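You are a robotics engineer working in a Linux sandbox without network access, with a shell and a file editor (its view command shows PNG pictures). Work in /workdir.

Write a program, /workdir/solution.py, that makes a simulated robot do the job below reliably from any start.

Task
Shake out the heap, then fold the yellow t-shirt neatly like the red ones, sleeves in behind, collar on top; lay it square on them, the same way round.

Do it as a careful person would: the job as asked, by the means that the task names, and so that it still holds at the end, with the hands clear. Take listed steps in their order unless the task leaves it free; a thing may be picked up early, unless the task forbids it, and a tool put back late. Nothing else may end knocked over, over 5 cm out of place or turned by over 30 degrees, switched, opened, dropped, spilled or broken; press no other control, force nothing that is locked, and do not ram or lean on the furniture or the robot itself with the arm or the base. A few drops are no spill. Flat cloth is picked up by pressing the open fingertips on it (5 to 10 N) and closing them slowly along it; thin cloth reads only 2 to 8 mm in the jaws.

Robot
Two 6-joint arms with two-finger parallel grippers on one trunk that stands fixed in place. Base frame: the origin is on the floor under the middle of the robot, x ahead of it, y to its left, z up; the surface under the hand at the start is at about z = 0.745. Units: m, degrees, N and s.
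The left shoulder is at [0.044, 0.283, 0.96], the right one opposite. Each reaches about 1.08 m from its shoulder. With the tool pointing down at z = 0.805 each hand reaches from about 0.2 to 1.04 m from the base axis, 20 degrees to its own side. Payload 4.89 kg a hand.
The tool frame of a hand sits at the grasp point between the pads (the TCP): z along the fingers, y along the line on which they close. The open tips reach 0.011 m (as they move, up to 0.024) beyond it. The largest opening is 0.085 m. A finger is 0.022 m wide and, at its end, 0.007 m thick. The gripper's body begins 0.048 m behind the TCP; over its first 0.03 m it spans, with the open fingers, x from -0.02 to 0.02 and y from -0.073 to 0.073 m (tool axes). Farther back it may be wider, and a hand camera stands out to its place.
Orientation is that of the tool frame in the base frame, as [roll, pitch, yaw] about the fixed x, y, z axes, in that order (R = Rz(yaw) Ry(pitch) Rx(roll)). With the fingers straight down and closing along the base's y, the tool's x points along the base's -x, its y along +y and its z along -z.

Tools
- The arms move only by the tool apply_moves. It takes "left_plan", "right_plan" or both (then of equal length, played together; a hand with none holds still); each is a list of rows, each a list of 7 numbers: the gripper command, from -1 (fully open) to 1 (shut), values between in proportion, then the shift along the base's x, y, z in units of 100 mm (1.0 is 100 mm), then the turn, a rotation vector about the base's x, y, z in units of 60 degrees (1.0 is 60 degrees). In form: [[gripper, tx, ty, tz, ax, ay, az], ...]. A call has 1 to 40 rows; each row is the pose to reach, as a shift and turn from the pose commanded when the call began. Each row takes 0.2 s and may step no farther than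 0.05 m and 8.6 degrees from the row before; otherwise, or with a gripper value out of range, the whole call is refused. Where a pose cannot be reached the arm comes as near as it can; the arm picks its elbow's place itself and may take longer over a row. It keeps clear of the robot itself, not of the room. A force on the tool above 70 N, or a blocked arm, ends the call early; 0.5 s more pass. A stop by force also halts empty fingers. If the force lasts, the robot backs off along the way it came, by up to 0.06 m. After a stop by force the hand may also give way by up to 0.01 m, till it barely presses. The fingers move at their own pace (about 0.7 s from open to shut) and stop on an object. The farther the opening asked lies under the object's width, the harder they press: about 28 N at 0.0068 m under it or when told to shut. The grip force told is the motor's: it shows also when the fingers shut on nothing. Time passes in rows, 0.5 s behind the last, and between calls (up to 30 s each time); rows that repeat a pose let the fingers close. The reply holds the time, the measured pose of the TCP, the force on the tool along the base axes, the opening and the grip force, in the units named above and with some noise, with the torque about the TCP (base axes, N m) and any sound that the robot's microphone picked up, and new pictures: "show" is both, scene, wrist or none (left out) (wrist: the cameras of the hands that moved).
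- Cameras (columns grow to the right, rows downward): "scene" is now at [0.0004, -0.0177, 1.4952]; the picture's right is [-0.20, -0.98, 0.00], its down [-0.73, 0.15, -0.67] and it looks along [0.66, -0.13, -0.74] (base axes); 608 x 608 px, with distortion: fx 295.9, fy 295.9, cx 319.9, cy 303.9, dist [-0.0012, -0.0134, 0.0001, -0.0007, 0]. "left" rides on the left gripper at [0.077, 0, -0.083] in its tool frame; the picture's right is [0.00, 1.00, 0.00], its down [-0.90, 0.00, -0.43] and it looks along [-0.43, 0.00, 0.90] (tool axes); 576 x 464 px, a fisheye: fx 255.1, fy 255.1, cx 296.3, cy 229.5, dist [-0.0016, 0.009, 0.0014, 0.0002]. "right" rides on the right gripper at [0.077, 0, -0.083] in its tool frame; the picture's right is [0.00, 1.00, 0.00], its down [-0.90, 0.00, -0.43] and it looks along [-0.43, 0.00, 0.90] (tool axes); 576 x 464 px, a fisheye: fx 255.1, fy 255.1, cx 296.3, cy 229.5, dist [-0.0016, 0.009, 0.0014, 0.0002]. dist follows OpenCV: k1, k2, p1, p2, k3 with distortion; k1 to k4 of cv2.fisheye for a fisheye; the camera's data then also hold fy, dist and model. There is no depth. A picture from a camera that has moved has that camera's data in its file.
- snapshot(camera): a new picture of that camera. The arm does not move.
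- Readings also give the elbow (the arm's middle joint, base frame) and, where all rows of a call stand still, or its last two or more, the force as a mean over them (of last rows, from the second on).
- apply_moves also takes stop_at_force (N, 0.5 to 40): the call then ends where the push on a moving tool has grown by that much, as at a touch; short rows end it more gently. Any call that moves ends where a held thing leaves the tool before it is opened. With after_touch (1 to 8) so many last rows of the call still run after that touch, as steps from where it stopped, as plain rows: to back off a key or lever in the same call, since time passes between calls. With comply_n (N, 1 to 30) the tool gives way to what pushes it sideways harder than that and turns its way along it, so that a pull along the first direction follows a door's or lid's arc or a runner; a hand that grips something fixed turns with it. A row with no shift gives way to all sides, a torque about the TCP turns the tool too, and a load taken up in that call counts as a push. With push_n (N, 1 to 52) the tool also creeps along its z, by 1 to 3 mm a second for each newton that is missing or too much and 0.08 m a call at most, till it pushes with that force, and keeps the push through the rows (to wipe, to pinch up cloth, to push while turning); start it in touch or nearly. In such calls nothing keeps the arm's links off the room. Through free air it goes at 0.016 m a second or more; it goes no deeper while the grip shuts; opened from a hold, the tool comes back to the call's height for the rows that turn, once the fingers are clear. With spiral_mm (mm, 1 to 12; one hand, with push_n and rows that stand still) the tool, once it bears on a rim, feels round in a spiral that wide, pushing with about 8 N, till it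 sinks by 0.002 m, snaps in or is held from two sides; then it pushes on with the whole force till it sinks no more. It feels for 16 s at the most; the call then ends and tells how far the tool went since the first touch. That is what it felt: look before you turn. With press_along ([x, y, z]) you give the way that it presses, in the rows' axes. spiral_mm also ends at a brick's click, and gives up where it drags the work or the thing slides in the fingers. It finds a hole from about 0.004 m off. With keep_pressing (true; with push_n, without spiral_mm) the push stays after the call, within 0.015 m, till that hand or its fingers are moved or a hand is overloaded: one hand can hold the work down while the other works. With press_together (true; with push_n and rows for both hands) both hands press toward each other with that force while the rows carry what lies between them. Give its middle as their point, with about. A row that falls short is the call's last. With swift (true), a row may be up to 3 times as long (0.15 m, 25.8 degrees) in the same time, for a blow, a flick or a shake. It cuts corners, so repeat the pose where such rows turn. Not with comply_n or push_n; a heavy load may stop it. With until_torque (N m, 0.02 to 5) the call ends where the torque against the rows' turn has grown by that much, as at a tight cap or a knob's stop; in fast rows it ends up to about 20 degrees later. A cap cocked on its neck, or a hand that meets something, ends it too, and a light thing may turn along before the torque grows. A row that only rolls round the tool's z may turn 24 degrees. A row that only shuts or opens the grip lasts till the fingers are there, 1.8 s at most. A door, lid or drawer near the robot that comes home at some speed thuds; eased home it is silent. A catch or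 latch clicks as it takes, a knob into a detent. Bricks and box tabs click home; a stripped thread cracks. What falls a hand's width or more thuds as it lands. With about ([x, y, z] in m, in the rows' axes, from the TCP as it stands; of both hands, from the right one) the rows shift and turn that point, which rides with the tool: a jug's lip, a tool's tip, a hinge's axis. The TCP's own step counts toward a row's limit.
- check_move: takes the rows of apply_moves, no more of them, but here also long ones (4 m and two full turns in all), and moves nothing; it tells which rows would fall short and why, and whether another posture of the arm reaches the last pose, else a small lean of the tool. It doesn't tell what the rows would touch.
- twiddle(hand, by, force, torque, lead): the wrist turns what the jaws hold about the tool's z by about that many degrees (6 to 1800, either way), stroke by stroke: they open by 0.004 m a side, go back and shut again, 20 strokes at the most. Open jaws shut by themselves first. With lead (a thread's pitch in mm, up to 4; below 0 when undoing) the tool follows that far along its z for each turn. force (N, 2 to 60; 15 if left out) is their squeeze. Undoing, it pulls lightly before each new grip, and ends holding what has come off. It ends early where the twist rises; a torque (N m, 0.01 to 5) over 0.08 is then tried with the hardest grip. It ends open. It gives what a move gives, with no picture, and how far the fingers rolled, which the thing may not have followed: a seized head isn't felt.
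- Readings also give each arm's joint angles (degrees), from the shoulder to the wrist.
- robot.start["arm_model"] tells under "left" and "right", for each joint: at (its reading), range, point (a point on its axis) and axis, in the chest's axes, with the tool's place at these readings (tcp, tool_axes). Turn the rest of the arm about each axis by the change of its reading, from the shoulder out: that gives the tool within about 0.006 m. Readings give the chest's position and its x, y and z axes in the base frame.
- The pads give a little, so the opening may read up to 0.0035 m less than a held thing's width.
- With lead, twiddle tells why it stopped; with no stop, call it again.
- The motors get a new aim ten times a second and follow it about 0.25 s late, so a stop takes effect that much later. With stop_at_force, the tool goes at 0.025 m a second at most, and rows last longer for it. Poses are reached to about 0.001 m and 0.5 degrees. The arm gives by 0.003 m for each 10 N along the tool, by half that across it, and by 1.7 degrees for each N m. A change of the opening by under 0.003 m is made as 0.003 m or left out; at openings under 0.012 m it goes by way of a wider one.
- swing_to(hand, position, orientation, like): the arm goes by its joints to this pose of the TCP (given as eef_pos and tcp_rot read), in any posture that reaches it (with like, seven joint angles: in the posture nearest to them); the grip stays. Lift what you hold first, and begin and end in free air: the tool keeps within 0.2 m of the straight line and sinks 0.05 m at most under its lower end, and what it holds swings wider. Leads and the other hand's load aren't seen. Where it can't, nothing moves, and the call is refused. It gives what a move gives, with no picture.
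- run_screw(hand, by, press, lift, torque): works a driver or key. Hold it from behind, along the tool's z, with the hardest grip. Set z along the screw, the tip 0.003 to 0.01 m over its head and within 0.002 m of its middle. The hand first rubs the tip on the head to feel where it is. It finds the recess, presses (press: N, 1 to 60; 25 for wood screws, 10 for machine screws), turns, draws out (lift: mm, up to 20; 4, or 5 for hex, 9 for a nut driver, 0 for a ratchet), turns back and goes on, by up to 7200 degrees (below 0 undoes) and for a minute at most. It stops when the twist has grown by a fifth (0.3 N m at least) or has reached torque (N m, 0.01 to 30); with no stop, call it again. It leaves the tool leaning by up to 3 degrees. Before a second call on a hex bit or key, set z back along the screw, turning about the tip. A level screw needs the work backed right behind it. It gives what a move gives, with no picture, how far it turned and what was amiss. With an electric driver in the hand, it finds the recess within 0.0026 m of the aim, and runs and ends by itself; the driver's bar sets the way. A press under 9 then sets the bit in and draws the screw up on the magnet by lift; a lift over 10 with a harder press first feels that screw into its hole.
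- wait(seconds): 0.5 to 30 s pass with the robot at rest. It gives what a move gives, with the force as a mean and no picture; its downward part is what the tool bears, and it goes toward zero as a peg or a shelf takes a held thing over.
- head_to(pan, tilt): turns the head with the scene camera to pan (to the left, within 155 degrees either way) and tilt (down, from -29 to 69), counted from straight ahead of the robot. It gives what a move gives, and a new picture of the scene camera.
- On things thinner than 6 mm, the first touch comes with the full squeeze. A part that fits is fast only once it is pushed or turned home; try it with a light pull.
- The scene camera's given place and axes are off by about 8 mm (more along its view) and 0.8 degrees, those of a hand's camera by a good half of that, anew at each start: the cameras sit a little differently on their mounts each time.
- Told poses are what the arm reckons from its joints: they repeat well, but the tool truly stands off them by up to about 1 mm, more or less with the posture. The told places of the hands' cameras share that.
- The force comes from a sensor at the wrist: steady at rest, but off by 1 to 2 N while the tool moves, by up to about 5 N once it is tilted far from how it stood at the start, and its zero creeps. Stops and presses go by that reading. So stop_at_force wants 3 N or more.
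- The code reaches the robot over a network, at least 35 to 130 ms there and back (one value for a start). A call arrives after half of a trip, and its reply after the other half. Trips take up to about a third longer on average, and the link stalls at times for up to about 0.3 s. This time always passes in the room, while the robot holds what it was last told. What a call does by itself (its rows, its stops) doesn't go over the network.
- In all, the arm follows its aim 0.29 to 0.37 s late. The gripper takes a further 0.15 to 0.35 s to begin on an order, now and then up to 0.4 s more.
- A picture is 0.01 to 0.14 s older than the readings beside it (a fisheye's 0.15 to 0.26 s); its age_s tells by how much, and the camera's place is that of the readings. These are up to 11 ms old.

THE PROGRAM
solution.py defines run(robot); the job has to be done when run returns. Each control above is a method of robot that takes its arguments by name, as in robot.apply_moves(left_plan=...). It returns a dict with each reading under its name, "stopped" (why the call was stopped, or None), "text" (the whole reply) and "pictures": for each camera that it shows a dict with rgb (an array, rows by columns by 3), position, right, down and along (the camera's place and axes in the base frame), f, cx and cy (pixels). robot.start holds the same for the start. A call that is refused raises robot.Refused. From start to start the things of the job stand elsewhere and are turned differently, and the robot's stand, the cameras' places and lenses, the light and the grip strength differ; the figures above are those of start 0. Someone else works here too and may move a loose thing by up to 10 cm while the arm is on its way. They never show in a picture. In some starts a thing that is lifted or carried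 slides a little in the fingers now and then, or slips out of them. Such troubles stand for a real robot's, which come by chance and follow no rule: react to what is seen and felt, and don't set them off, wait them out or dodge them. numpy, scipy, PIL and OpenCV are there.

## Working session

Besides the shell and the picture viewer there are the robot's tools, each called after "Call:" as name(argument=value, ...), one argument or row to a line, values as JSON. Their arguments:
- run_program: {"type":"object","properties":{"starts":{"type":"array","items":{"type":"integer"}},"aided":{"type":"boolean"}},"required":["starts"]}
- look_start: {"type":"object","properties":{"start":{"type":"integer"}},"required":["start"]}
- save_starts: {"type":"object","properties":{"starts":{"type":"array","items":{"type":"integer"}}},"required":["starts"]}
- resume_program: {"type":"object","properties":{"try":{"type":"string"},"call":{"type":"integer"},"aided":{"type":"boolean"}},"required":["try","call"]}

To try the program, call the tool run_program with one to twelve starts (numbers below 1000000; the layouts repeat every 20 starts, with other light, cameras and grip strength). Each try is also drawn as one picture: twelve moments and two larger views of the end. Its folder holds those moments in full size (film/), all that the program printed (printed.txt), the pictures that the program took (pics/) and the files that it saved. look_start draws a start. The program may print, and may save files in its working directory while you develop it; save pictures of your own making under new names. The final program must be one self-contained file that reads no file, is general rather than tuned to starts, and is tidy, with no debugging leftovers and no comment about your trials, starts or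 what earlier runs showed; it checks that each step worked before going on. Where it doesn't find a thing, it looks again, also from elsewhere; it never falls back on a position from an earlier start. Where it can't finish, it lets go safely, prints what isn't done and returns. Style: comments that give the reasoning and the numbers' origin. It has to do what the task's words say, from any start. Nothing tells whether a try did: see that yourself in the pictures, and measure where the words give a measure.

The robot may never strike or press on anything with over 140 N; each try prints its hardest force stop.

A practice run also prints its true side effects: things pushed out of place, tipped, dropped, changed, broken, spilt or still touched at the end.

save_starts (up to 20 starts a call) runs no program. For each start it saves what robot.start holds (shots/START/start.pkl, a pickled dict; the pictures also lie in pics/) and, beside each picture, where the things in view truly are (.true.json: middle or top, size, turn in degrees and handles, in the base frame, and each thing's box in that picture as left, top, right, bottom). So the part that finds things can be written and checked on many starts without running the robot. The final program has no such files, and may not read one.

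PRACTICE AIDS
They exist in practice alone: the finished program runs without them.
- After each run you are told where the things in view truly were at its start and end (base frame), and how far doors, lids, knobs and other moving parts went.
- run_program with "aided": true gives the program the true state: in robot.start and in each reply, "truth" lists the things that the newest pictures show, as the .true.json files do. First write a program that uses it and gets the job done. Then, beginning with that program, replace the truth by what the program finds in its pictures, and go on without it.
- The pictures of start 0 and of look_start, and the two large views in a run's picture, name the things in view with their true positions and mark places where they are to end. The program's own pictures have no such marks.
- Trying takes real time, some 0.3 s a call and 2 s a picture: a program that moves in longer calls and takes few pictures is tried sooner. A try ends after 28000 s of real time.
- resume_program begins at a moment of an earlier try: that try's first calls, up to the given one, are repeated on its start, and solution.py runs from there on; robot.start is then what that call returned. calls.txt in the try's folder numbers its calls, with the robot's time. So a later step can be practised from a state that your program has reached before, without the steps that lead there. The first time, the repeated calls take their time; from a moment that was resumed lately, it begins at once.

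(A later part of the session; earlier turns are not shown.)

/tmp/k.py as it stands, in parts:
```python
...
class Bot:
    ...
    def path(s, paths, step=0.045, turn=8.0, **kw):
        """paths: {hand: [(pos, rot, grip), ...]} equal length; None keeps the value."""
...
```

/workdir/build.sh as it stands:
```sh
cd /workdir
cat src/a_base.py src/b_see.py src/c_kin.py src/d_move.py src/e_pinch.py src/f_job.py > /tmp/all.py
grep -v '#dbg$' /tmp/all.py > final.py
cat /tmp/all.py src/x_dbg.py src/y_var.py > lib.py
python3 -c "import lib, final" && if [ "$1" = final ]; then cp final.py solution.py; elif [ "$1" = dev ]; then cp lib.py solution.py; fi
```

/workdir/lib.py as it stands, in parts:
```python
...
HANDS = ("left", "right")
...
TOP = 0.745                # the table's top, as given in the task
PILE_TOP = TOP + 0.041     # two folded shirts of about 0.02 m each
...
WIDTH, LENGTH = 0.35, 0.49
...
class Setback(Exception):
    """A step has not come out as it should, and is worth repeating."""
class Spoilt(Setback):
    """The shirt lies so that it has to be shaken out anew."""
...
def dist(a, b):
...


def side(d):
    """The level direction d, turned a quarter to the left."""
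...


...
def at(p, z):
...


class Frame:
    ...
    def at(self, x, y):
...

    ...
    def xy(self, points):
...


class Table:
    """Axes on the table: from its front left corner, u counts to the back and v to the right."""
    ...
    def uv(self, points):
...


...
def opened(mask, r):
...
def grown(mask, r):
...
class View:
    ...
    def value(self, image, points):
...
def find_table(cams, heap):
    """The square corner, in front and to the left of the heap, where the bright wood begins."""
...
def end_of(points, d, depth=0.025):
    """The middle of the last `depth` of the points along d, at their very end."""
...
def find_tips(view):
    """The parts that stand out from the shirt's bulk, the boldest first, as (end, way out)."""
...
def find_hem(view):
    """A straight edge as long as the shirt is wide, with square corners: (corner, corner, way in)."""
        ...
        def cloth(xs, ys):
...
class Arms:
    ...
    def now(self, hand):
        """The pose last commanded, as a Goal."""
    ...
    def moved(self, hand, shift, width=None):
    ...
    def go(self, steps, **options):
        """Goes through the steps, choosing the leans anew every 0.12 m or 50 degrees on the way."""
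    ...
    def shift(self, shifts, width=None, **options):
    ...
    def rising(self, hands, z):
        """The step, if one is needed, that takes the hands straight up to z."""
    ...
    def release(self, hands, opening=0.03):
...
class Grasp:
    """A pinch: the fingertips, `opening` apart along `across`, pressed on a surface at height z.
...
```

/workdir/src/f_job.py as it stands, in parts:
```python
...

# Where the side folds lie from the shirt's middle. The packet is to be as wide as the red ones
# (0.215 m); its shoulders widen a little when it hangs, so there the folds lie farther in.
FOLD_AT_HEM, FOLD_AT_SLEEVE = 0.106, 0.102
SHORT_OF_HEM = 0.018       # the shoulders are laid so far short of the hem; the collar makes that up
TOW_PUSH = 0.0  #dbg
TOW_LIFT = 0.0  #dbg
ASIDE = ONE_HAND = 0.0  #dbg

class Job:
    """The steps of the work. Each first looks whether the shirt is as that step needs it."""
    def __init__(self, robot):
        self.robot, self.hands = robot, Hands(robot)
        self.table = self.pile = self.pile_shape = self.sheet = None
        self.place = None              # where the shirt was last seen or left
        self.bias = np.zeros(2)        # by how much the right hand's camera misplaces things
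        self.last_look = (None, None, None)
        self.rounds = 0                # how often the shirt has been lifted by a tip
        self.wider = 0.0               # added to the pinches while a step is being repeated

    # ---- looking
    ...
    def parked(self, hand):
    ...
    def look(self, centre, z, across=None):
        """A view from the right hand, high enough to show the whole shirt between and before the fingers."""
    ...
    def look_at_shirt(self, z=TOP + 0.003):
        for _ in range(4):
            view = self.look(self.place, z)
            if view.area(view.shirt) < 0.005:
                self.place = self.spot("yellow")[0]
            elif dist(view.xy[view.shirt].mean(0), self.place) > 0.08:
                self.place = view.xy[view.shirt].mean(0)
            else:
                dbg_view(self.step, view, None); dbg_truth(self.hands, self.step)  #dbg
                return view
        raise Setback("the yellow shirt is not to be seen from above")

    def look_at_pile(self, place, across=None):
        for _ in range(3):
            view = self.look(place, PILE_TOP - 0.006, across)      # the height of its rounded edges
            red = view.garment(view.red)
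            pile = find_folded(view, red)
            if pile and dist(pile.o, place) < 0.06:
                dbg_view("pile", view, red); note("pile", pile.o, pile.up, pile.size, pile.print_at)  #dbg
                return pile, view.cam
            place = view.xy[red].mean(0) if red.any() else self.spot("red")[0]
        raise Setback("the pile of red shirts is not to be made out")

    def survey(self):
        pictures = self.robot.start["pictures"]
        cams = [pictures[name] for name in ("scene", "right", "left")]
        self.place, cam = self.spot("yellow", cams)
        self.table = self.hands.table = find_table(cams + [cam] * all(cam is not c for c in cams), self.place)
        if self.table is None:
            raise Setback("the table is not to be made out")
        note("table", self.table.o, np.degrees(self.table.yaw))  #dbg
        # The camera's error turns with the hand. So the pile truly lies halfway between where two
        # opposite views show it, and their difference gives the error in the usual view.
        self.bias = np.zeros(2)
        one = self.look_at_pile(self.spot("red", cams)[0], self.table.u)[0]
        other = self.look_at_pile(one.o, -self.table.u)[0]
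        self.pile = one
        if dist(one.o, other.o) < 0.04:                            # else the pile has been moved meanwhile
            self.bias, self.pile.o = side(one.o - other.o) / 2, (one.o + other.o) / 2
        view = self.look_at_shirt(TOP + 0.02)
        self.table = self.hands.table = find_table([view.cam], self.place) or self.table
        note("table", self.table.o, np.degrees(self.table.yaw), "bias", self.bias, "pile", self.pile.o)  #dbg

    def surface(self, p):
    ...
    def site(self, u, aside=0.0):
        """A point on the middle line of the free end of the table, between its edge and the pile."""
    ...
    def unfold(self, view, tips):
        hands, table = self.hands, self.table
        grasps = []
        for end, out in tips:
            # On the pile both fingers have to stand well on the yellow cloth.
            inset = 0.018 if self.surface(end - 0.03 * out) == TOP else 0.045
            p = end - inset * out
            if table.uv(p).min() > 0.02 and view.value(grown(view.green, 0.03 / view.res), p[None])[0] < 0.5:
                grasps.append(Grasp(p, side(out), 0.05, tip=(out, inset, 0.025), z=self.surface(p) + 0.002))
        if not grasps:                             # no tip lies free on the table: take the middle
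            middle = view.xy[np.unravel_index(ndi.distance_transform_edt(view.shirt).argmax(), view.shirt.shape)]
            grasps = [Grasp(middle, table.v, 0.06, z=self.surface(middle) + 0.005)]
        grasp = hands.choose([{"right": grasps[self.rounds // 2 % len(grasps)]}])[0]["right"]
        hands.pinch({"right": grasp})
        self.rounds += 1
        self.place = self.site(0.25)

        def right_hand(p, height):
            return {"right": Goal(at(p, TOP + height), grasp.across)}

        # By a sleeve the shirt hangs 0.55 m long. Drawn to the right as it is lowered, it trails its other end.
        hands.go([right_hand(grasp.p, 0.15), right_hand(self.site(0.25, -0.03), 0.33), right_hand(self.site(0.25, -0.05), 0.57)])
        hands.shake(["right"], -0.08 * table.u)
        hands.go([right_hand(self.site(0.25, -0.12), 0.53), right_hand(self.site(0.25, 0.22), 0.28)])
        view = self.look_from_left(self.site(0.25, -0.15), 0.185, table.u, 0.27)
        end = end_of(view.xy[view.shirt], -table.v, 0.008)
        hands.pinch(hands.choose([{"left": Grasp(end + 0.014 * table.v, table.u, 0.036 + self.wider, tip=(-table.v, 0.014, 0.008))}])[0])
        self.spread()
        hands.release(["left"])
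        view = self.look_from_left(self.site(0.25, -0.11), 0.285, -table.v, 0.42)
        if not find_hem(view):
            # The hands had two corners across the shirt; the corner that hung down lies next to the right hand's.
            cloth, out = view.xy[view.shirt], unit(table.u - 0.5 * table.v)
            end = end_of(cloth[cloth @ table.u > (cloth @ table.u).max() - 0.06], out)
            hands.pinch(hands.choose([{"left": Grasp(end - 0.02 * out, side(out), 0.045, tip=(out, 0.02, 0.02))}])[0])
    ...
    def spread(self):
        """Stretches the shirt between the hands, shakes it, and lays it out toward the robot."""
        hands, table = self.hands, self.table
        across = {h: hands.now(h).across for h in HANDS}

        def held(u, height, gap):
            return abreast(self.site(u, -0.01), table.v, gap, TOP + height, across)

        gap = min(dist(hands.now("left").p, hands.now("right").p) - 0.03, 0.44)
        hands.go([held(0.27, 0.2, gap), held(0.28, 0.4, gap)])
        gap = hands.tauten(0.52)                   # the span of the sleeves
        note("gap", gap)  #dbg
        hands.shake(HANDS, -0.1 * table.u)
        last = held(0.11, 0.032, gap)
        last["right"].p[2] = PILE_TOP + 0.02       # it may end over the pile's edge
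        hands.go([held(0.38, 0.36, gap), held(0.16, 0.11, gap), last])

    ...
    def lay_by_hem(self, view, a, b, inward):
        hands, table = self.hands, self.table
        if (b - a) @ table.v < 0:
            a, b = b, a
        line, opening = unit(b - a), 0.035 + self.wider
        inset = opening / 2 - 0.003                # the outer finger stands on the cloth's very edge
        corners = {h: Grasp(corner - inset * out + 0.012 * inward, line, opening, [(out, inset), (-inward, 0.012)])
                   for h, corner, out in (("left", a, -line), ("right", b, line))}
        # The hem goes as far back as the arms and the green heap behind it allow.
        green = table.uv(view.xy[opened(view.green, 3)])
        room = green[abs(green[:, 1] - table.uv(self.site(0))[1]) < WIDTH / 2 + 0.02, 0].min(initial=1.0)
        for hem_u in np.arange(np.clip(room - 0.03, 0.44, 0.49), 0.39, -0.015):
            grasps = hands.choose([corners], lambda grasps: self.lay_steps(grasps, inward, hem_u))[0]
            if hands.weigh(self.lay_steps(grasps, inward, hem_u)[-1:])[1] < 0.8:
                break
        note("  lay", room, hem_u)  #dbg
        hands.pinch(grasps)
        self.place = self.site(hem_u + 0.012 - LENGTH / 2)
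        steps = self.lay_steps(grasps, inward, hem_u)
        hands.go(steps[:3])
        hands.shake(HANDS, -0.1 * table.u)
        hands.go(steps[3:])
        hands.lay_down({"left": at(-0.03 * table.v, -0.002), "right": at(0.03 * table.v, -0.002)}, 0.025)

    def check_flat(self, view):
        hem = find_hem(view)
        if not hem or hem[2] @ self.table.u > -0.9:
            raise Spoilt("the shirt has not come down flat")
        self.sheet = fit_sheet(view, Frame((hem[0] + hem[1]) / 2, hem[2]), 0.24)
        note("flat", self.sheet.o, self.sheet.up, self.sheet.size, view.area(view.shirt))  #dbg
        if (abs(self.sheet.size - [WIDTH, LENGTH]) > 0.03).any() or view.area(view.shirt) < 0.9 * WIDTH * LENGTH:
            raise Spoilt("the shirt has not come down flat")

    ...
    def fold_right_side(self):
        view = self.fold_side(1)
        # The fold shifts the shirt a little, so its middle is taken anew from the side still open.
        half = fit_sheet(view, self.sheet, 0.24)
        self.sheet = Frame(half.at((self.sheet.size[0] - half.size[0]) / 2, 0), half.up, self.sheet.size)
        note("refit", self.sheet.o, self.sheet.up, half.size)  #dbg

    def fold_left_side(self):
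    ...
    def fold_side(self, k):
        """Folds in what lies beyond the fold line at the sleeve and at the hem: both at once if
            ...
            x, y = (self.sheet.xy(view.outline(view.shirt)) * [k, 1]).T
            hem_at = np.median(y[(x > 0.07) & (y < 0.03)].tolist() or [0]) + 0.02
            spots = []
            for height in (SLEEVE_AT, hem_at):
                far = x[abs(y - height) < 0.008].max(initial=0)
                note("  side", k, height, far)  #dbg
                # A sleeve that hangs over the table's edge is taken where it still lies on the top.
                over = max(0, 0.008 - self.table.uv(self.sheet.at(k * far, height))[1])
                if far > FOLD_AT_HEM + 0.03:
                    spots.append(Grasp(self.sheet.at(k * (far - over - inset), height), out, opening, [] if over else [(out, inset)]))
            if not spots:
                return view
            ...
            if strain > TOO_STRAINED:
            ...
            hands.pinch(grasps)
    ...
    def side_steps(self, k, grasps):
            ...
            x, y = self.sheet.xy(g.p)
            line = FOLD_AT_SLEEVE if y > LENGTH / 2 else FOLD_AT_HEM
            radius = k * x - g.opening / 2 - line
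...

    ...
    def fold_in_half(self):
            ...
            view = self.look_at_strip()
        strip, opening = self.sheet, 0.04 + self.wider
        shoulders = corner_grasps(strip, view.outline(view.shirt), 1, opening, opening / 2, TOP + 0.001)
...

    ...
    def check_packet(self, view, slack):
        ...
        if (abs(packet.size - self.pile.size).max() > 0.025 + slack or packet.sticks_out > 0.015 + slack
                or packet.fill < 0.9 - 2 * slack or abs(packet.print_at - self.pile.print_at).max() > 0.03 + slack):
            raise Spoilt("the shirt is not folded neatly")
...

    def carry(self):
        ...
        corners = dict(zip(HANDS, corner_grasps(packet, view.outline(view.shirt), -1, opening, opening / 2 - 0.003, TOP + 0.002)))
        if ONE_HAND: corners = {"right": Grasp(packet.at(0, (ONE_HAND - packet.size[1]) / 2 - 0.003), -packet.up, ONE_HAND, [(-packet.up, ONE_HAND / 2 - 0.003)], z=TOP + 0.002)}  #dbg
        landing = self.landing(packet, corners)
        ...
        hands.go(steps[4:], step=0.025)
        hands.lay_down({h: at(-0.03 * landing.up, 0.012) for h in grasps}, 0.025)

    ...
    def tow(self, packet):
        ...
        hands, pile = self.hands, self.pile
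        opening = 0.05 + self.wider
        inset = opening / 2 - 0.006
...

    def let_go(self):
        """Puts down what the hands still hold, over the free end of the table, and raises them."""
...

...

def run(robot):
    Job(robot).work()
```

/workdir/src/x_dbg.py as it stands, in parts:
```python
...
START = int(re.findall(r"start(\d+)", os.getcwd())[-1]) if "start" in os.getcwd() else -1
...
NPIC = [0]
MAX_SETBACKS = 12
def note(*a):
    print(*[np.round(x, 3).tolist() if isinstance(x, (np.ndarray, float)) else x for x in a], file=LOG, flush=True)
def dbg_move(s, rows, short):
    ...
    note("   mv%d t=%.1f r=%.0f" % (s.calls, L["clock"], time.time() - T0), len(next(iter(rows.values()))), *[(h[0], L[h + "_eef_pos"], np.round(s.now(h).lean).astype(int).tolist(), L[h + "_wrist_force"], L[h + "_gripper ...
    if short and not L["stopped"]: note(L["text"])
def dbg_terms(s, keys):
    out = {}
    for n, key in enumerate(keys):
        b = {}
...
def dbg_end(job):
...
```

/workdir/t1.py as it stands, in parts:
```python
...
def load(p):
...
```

View /workdir/v/a.jpg

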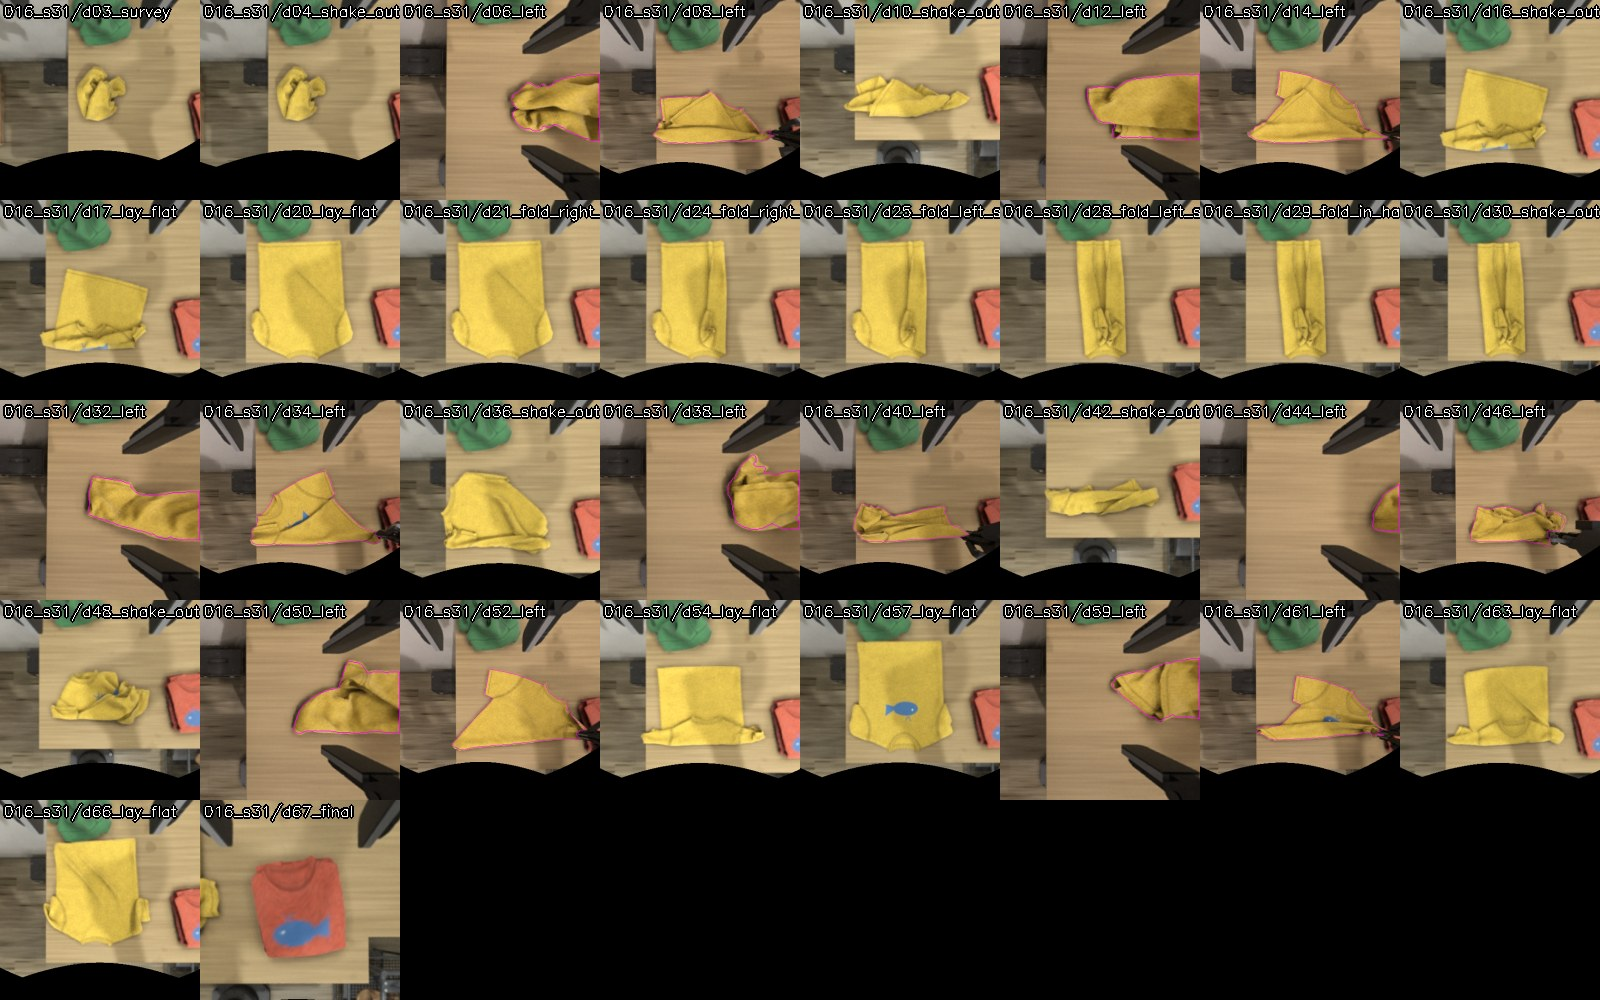

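```bash
cd /workdir && grep -A22 "STEP lay_flat" runs/016_start35/log.txt | cut -c1-230 | head -30; grep -E "TRUTH (final|stack)" runs/016_start25/log.txt runs/016_start32/log.txt | cut -c1-260; python3 mont.py 4 400 runs/016_start25/d*_carry.png runs/016_start25/d*_hang.png runs/016_start25/d*_final.png runs/016_start32/d*_carry.png runs/016_start32/d*_hang.png runs/016_start32/d*_final.png $(ls runs/016_start35/d*_aim.png | tail -2)
```

```text
STEP lay_flat 80.9
TRUTH lay_flat open 0.61 top 0.791 [[0.804, -0.022, 0.747], [0.782, -0.345, 0.747], [0.555, -0.425, 0.747], [0.554, 0.076, 0.759]] [0.534, -0.181, 0.747] box [[0.554, 0.076, 0.759], [0.543, -0.431, 0.754], [0.802, -0.347, 0.753], 
  choice 0.087 0.051 ['left', 'right'] {}
  lay 0.52 0.49
   mv27 t=85.7 r=471 12 ('l', [0.7973, -0.0328, 0.8435], [0, 0], [-0.8, 0.5, 0.2], 0.0347) ('r', [0.7957, -0.3459, 0.8434], [0, 0], [0.1, 0.1, -0.4], 0.0357)   RED [0.687, -0.619]
  aim [0.002, -0.005]
  aim [-0.004, 0.0]
   mv28 t=87.0 r=472 2 ('l', [0.8, -0.0383, 0.799], [0, 0], [-0.2, 0.7, 0.4], 0.0347) ('r', [0.7918, -0.3458, 0.7986], [0, 0], [-0.1, 0.0, -0.2], 0.0357)   RED [0.687, -0.619]
   mv29 t=88.9 r=478 2 ('l', [0.7998, -0.0384, 0.7708], [0, 0], [-0.4, 0.7, 2.6], 0.0347) ('r', [0.7917, -0.3459, 0.7701], [0, 0], [0.2, -0.2, 1.8], 0.0357)   RED [0.687, -0.619]
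   mv30 t=89.9 r=484 1 ('l', [0.7999, -0.0385, 0.7705], [0, 0], [-1.3, 0.6, 4.7], 0.0347) ('r', [0.7918, -0.3458, 0.7697], [0, 0], [-0.5, -0.5, 5.5], 0.0357)   RED [0.687, -0.619]
   mv31 t=95.7 r=524 1 ('l', [0.7998, -0.0396, 0.7717], [0, 0], [0.6, -2.8, 6.0], 0.0071) ('r', [0.7921, -0.3448, 0.7706], [0, 0], [0.1, 2.5, 7.8], 0.0032)   RED [0.687, -0.619]
   mv32 t=97.4 r=534 14 ('l', [0.7542, -0.0356, 0.9073], [0, 0], [1.2, -0.5, -0.6], 0.0) ('r', [0.7504, -0.328, 0.9072], [0, 0], [-0.3, 0.1, -1.2], 0.0032) stopped in row 4 (left hand): the held thing left the tool; the commanded 
SETBACK lay_flat the cloth slipped out of the fingers
   mv33 t=98.9 r=543 1 ('l', [0.754, -0.0356, 0.9072], [0, 0], [0.6, 0.3, -0.7], 0.04) ('r', [0.7503, -0.3279, 0.9075], [0, 0], [-0.2, -0.1, -0.8], 0.0405)   RED [0.687, -0.619]
   mv34 t=99.9 r=544 1 ('l', [0.754, -0.0357, 0.9297], [0, 0], [0.1, 0.6, -0.1], 0.04) ('r', [0.7506, -0.3281, 0.9295], [0, 0], [-0.2, 0.1, -0.7], 0.0405)   RED [0.687, -0.619]
STEP lay_flat 99.9
   mv35 t=102.6 r=547 9 ('l', [0.5894, 0.1903, 1.0937], [0, 0], [0.3, 0.2, 0.2], 0.0851) ('r', [0.7324, -0.1564, 1.1436], [0, 0], [0.3, -0.6, -0.8], 0.0851)  
TRUTH lay_flat open 0.57 top 0.791 [[0.821, -0.073, 0.747], [0.779, -0.338, 0.747], [0.553, -0.426, 0.746], [0.572, 0.071, 0.761]] [0.534, -0.183, 0.747] box [[0.542, -0.431, 0.755], [0.797, -0.346, 0.753], [0.821, -0.073, 0.747],
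SETBACK lay_flat the hem does not show
   mv36 t=104.2 r=549 1 ('l', [0.5894, 0.1901, 1.0939], [0, 0], [0.2, 0.0, 0.1], 0.04) ('r', [0.7329, -0.1572, 1.1435], [0, 0], [0.3, 0.1, -0.4], 0.04)  
   mv37 t=105.2 r=550 1 ('l', [0.5893, 0.19, 1.1036], [0, 0], [0.1, 0.8, -0.3], 0.04) ('r', [0.7331, -0.1572, 1.1533], [0, 0], [0.2, 0.2, -0.8], 0.04)  
   mv38 t=109.0 r=553 15 ('r', [0.6873, -0.6191, 1.0133], [0, 0], [0.3, 0.2, -0.4], 0.0851)   RED [0.687, -0.619]
TRUTH final open 0.57 top 0.791 [[0.821, -0.073, 0.747], [0.779, -0.338, 0.747], [0.553, -0.426, 0.746], [0.572, 0.071, 0.761]] [0.534, -0.183, 0.747] box [[0.542, -0.431, 0.755], [0.797, -0.346, 0.753], [0.821, -0.073, 0.747], [0
runs/016_start25/log.txt:TRUTH stack open 0.24 top 0.835 [[0.664, -0.375, 0.802], [0.674, -0.395, 0.779], [0.691, -0.461, 0.771], [0.54, -0.381, 0.802]] [0.654, -0.395, 0.824] box [[0.425, -0.376, 0.803], [0.468, -0.503, 0.801], [0.7, -0.469, 0.772], [0.649, -
runs/016_start25/log.txt:TRUTH final open 0.24 top 0.835 [[0.664, -0.375, 0.802], [0.674, -0.395, 0.779], [0.691, -0.461, 0.771], [0.54, -0.381, 0.802]] [0.654, -0.395, 0.824] box [[0.425, -0.376, 0.803], [0.468, -0.503, 0.801], [0.7, -0.469, 0.772], [0.649, -
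runs/016_start32/log.txt:TRUTH stack open 0.28 top 0.817 [[0.532, -0.6, 0.798], [0.505, -0.67, 0.796], [0.392, -0.661, 0.796], [0.424, -0.52, 0.799]] [0.506, -0.613, 0.795] box [[0.265, -0.632, 0.793], [0.483, -0.726, 0.793], [0.555, -0.538, 0.771], [0.341, -0
runs/016_start32/log.txt:TRUTH stack open 0.3 top 0.821 [[0.521, -0.622, 0.798], [0.491, -0.691, 0.796], [0.379, -0.684, 0.795], [0.417, -0.54, 0.8]] [0.487, -0.649, 0.792] box [[0.257, -0.65, 0.788], [0.475, -0.743, 0.786], [0.552, -0.551, 0.793], [0.334, -0.
runs/016_start32/log.txt:TRUTH final open 0.3 top 0.821 [[0.521, -0.622, 0.798], [0.491, -0.691, 0.796], [0.379, -0.684, 0.795], [0.417, -0.54, 0.8]] [0.487, -0.649, 0.792] box [[0.257, -0.65, 0.788], [0.475, -0.743, 0.786], [0.552, -0.551, 0.793], [0.334, -0.
```

View /workdir/v/a.jpg

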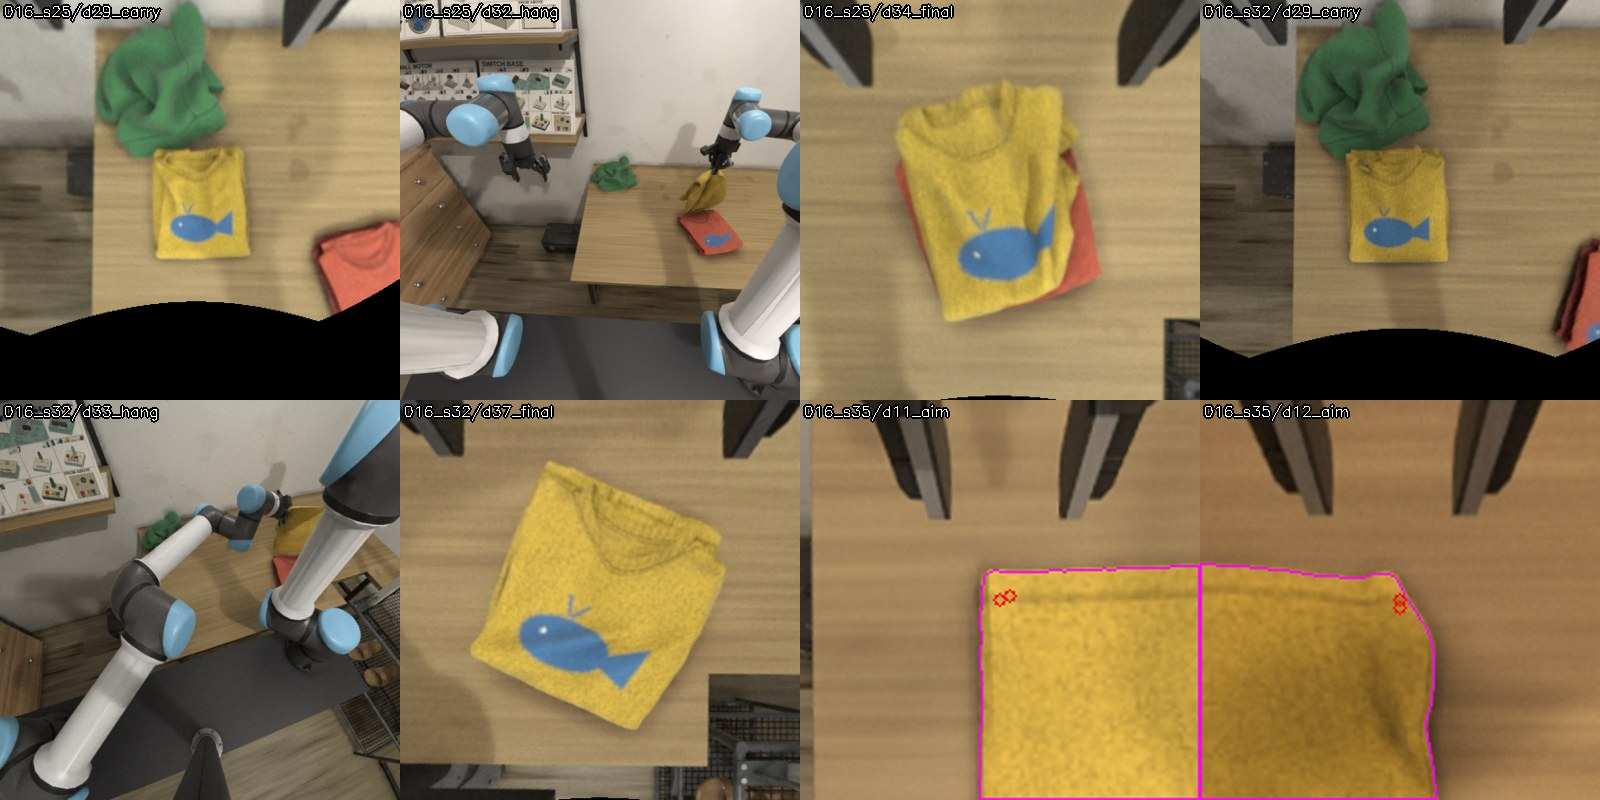

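```bash
cd /workdir && python3 - <<'EOF'
p='src/f_job.py'; s=open(p).read()
def rep(a,b,n=1):
    global s
    assert s.count(a)>=1, a
    s=s.replace(a,b)
rep('''# Where the side folds lie from the shirt's middle. The packet is to be as wide as the red ones
# (0.215 m); its shoulders widen a little when it hangs, so there the folds lie farther in.
FOLD_AT_HEM, FOLD_AT_SLEEVE = 0.106, 0.102
''','''# Where the side folds lie from the shirt's middle: half a red shirt's width (0.106 m), plus the
# 0.005 m that a closing pinch draws the cloth outward. The shoulders widen when the packet hangs.
FOLD_AT_HEM, FOLD_AT_SLEEVE = 0.111, 0.108
''')
rep('''        self.rounds = 0                # how often the shirt has been lifted by a tip
        self.wider = 0.0               # added to the pinches while a step is being repeated
''','''        self.ease = 0.0                # how much farther out the next side fold is to lie
        self.repeats = 0               # how often the present step has met with a setback

    def opening(self, usual):
        """A pinch takes more cloth when its step is being repeated."""
        return usual + 0.005 * self.repeats
''')
rep('''        view = self.look_at_shirt(TOP + 0.02)
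        self.table = self.hands.table = find_table([view.cam], self.place) or self.table
''','''        # From right above its corner the table is seen more exactly; but the views have to agree.
        close = find_table([self.look(self.table.at(0.12, 0.2), TOP).cam], self.place)
        if close and dist(close.o, self.table.o) < 0.04 and abs(close.yaw - self.table.yaw) < np.radians(4):
            self.table = self.hands.table = close
''')
rep('''        for _ in range(3):
            view = self.look_at_shirt()
            if find_hem(view):
                return
            self.unfold(view, find_tips(view))
''','''        for _ in range(4):
            view = self.look_at_shirt()
            if find_hem(view):
                return
            # What the left hand held last is an end of the shirt, and so the best thing to lift next.
            left_end = end_of(view.xy[view.shirt], -self.table.v), -self.table.v
            self.unfold(view, [left_end] + find_tips(view))
''')
rep('''            # On the pile both fingers have to stand well on the yellow cloth.
            inset = 0.018 if self.surface(end - 0.03 * out) == TOP else 0.045
            p = end - inset * out
            if table.uv(p).min() > 0.02 and view.value(grown(view.green, 0.03 / view.res), p[None])[0] < 0.5:
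                grasps.append(Grasp(p, side(out), 0.05, tip=(out, inset, 0.025), z=self.surface(p) + 0.002))
''','''            # The fingers need the table under them, and must keep off the other garments.
            for inset in (0.018, 0.035, 0.05):
                p = end - inset * out
                if table.uv(p).min() > 0.015 and not others[np.linalg.norm(view.xy - p, axis=-1) < 0.035].any():
                    grasps.append(Grasp(p, side(out), 0.05, tip=(out, inset, 0.025), z=self.surface(p) + 0.002))
                    break
''')
rep('''        grasps = []
        for end, out in tips:''','''        grasps, others = [], opened(view.green | view.red, 2)
        for end, out in tips:''')
rep("grasps[self.rounds // 2 % len(grasps)]","grasps[self.repeats % len(grasps)]")
rep("        self.rounds += 1\n","")
rep("0.036 + self.wider","self.opening(0.036)")
rep("0.035 + self.wider","self.opening(0.035)")
rep("0.04 + self.wider","self.opening(0.04)")
rep("0.05 + self.wider","self.opening(0.05)")
rep('''        last = held(0.11, 0.032, gap)
''','''        last = held(0.11, 0.032, min(gap, 0.48))
''')
rep('''        if not hem or hem[2] @ self.table.u > -0.9:
            raise Spoilt(''','''        if not hem or hem[2] @ self.table.u > -0.9:
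            raise Setback(''')
rep('''0.9 * WIDTH * LENGTH:
            raise Spoilt(''','''0.9 * WIDTH * LENGTH:
            raise Setback(''')
rep('''        view = self.fold_side(1)
''','''        self.ease = 0.0
        view = self.fold_side(1)
''')
rep('''        note("refit", self.sheet.o, self.sheet.up, half.size)  #dbg
''','''        # The second fold would miss as the first did: it is moved by that, and by half as much again.
        self.ease = np.clip(1.5 * ((self.pile.size[0] + self.sheet.size[0]) / 2 - half.size[0]), -0.012, 0.015)
        note("refit", self.sheet.o, self.sheet.up, half.size, self.ease)  #dbg
''')
rep("line = FOLD_AT_SLEEVE if y > LENGTH / 2 else FOLD_AT_HEM","line = self.ease + (FOLD_AT_SLEEVE if y > LENGTH / 2 else FOLD_AT_HEM)")
rep("if far > FOLD_AT_HEM + 0.03:","if far > FOLD_AT_HEM + self.ease + 0.03:")
rep("packet.fill < 0.9 - 2 * slack","packet.fill < 0.925 - 2 * slack")
s=''.join(l for l in s.splitlines(True) if 'if ONE_HAND' not in l)
rep("ASIDE = ONE_HAND = 0.0","ASIDE = 0.0")
rep("0.012) for h in grasps}, 0.025)","0.012) for h in HANDS}, 0.025)")
i=s.index("    def let_go(self):"); j=s.index("def run(robot):")
s=s[:i]+'''    def put_down(self):
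        """Lowers what the hands still hold: in place if it is low, else on the free end of the table."""
        hands, held = self.hands, sorted(self.hands.holding)
        middle = np.mean([hands.now(h).p for h in held], 0)
        stations = [at(middle, min(middle[2], self.surface(middle[:2]) + 0.04))]
        if middle[2] > TOP + 0.2:
            for h in set(HANDS) - set(held):
                hands.go(hands.rising([h], TOP + 0.15) + [{h: self.parked(h)}])
            self.place = self.site(0.25)
            stations = [at(self.site(0.33), max(middle[2], TOP + 0.35)), at(self.site(0.15), TOP + 0.06)]
        hands.go([{h: hands.moved(h, p - middle) for h in held} for p in stations])

    def let_go(self):
        hands = self.hands
        moves = [self.put_down] * bool(hands.holding) + [
            lambda: hands.release(HANDS, 0.04),
            lambda: hands.shift({h: max(0, PILE_TOP + 0.12 - hands.now(h).p[2]) * Z for h in HANDS})]
        for move in moves:
            try:
                move()
            except Setback as setback:
                print("While letting go:", setback)

    def work(self):
        steps = [self.survey, self.shake_out, self.lay_flat, self.fold_right_side, self.fold_left_side,
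                 self.fold_in_half, self.carry, self.square_up]
        done = 0
        for _ in range(MOST_SETBACKS):
            try:
                for step in steps[done:]:
                    self.step = step.__name__; note("STEP", self.step, self.hands.reply["clock"])  #dbg
                    step()
                    done, self.repeats = done + 1, 0
                print("The yellow shirt lies folded on the pile.")
                return
            except (Setback, ValueError) as setback:       # numpy's error where an outline lacks a part
                print(f"Setback in {steps[done].__name__}: {setback}")
                note("SETBACK", self.step, repr(setback))  #dbg
                self.let_go()
                self.repeats += 1
                if isinstance(setback, Spoilt) or self.repeats > 2:
                    done, self.repeats = min(done, 1), 0
            if self.hands.reply["clock"] > MOST_SECONDS:
                break
        print("Not done:", ", ".join(step.__name__ for step in steps[done:]))


'''+s[j:]
rep("TOW_PUSH = 0.0  #dbg","MOST_SETBACKS, MOST_SECONDS = 12, 1200     # the work gives up after five times its usual length\nTOW_PUSH = 0.0  #dbg")
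open(p,'w').write(s)
p='src/x_dbg.py'; s=open(p).read()
rep("MAX_SETBACKS = 12\n","MAX_CLOCK = 1e9\nclass Enough(Exception): pass\n")
rep('''    if short and not L["stopped"]: note(L["text"])
''','''    if short and not L["stopped"]: note(L["text"])
    if L["clock"] > MAX_CLOCK and not s.holding and not getattr(s, "over", 0):
        s.over = 1; raise Enough()
''')
s+='''def run(robot):
    job = Job(robot)
    try:
        job.work()
        dbg_end(job)
    except Enough:
        print("cut short")
'''
open(p,'w').write(s)
EOF
cat > src/y_var.py <<'EOF'
MOST_SETBACKS = 3
MAX_CLOCK = 380
VARS = {26: dict(ASIDE=0.12), 27: dict(ASIDE=0.12, TOW_PUSH=0.02), 31: dict(ASIDE=0.12, TOW_PUSH=0.012)}
globals().update(VARS.get(START, {}))
EOF
sh build.sh dev; python3 - <<'EOF'
import sys; sys.path.insert(0,'/workdir')
from t1 import *
import pickle
L=pickle.load(open('/workdir/layouts.pkl','rb')); L[16]=L[18]
# refinement from a view like the planned one (v2's first overview)
for d in sorted(glob.glob('/workdir/runs/015_*')):
    c=load(d+'/pics/001_right.png'); l=int(d.split('start')[1])%20; T=Table(L[l]['o'],L[l]['a'])
    t=find_table([c],T.at(0.3,0.13)); print(l,T.uv(c['position']).round(2),(t.o-T.o).round(3),round(np.degrees(t.yaw-T.yaw),1))
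EOF
```

```text
0 [0.21 0.2 ] [-0.003  0.013] -0.5
2 [0.21 0.27] [-0.013 -0.001] 0.5
4 [0.23 0.27] [0.028 0.002] 0.0
5 [0.18 0.21] [-0.016  0.01 ] 0.0
6 [0.19 0.21] [0.002 0.007] -1.0
7 [0.2  0.21] [0.012 0.01 ] 0.0
11 [0.14 0.24] [-0.018 -0.001] -1.0
13 [0.16 0.25] [-0.014  0.003] -1.0
14 [0.18 0.21] [0.014 0.003] -1.0
15 [0.14 0.24] [-0.    0.01] 0.0
17 [0.21 0.26] [ 0.004 -0.002] 0.0
19 [0.18 0.22] [ 0.007 -0.005] 0.5
```

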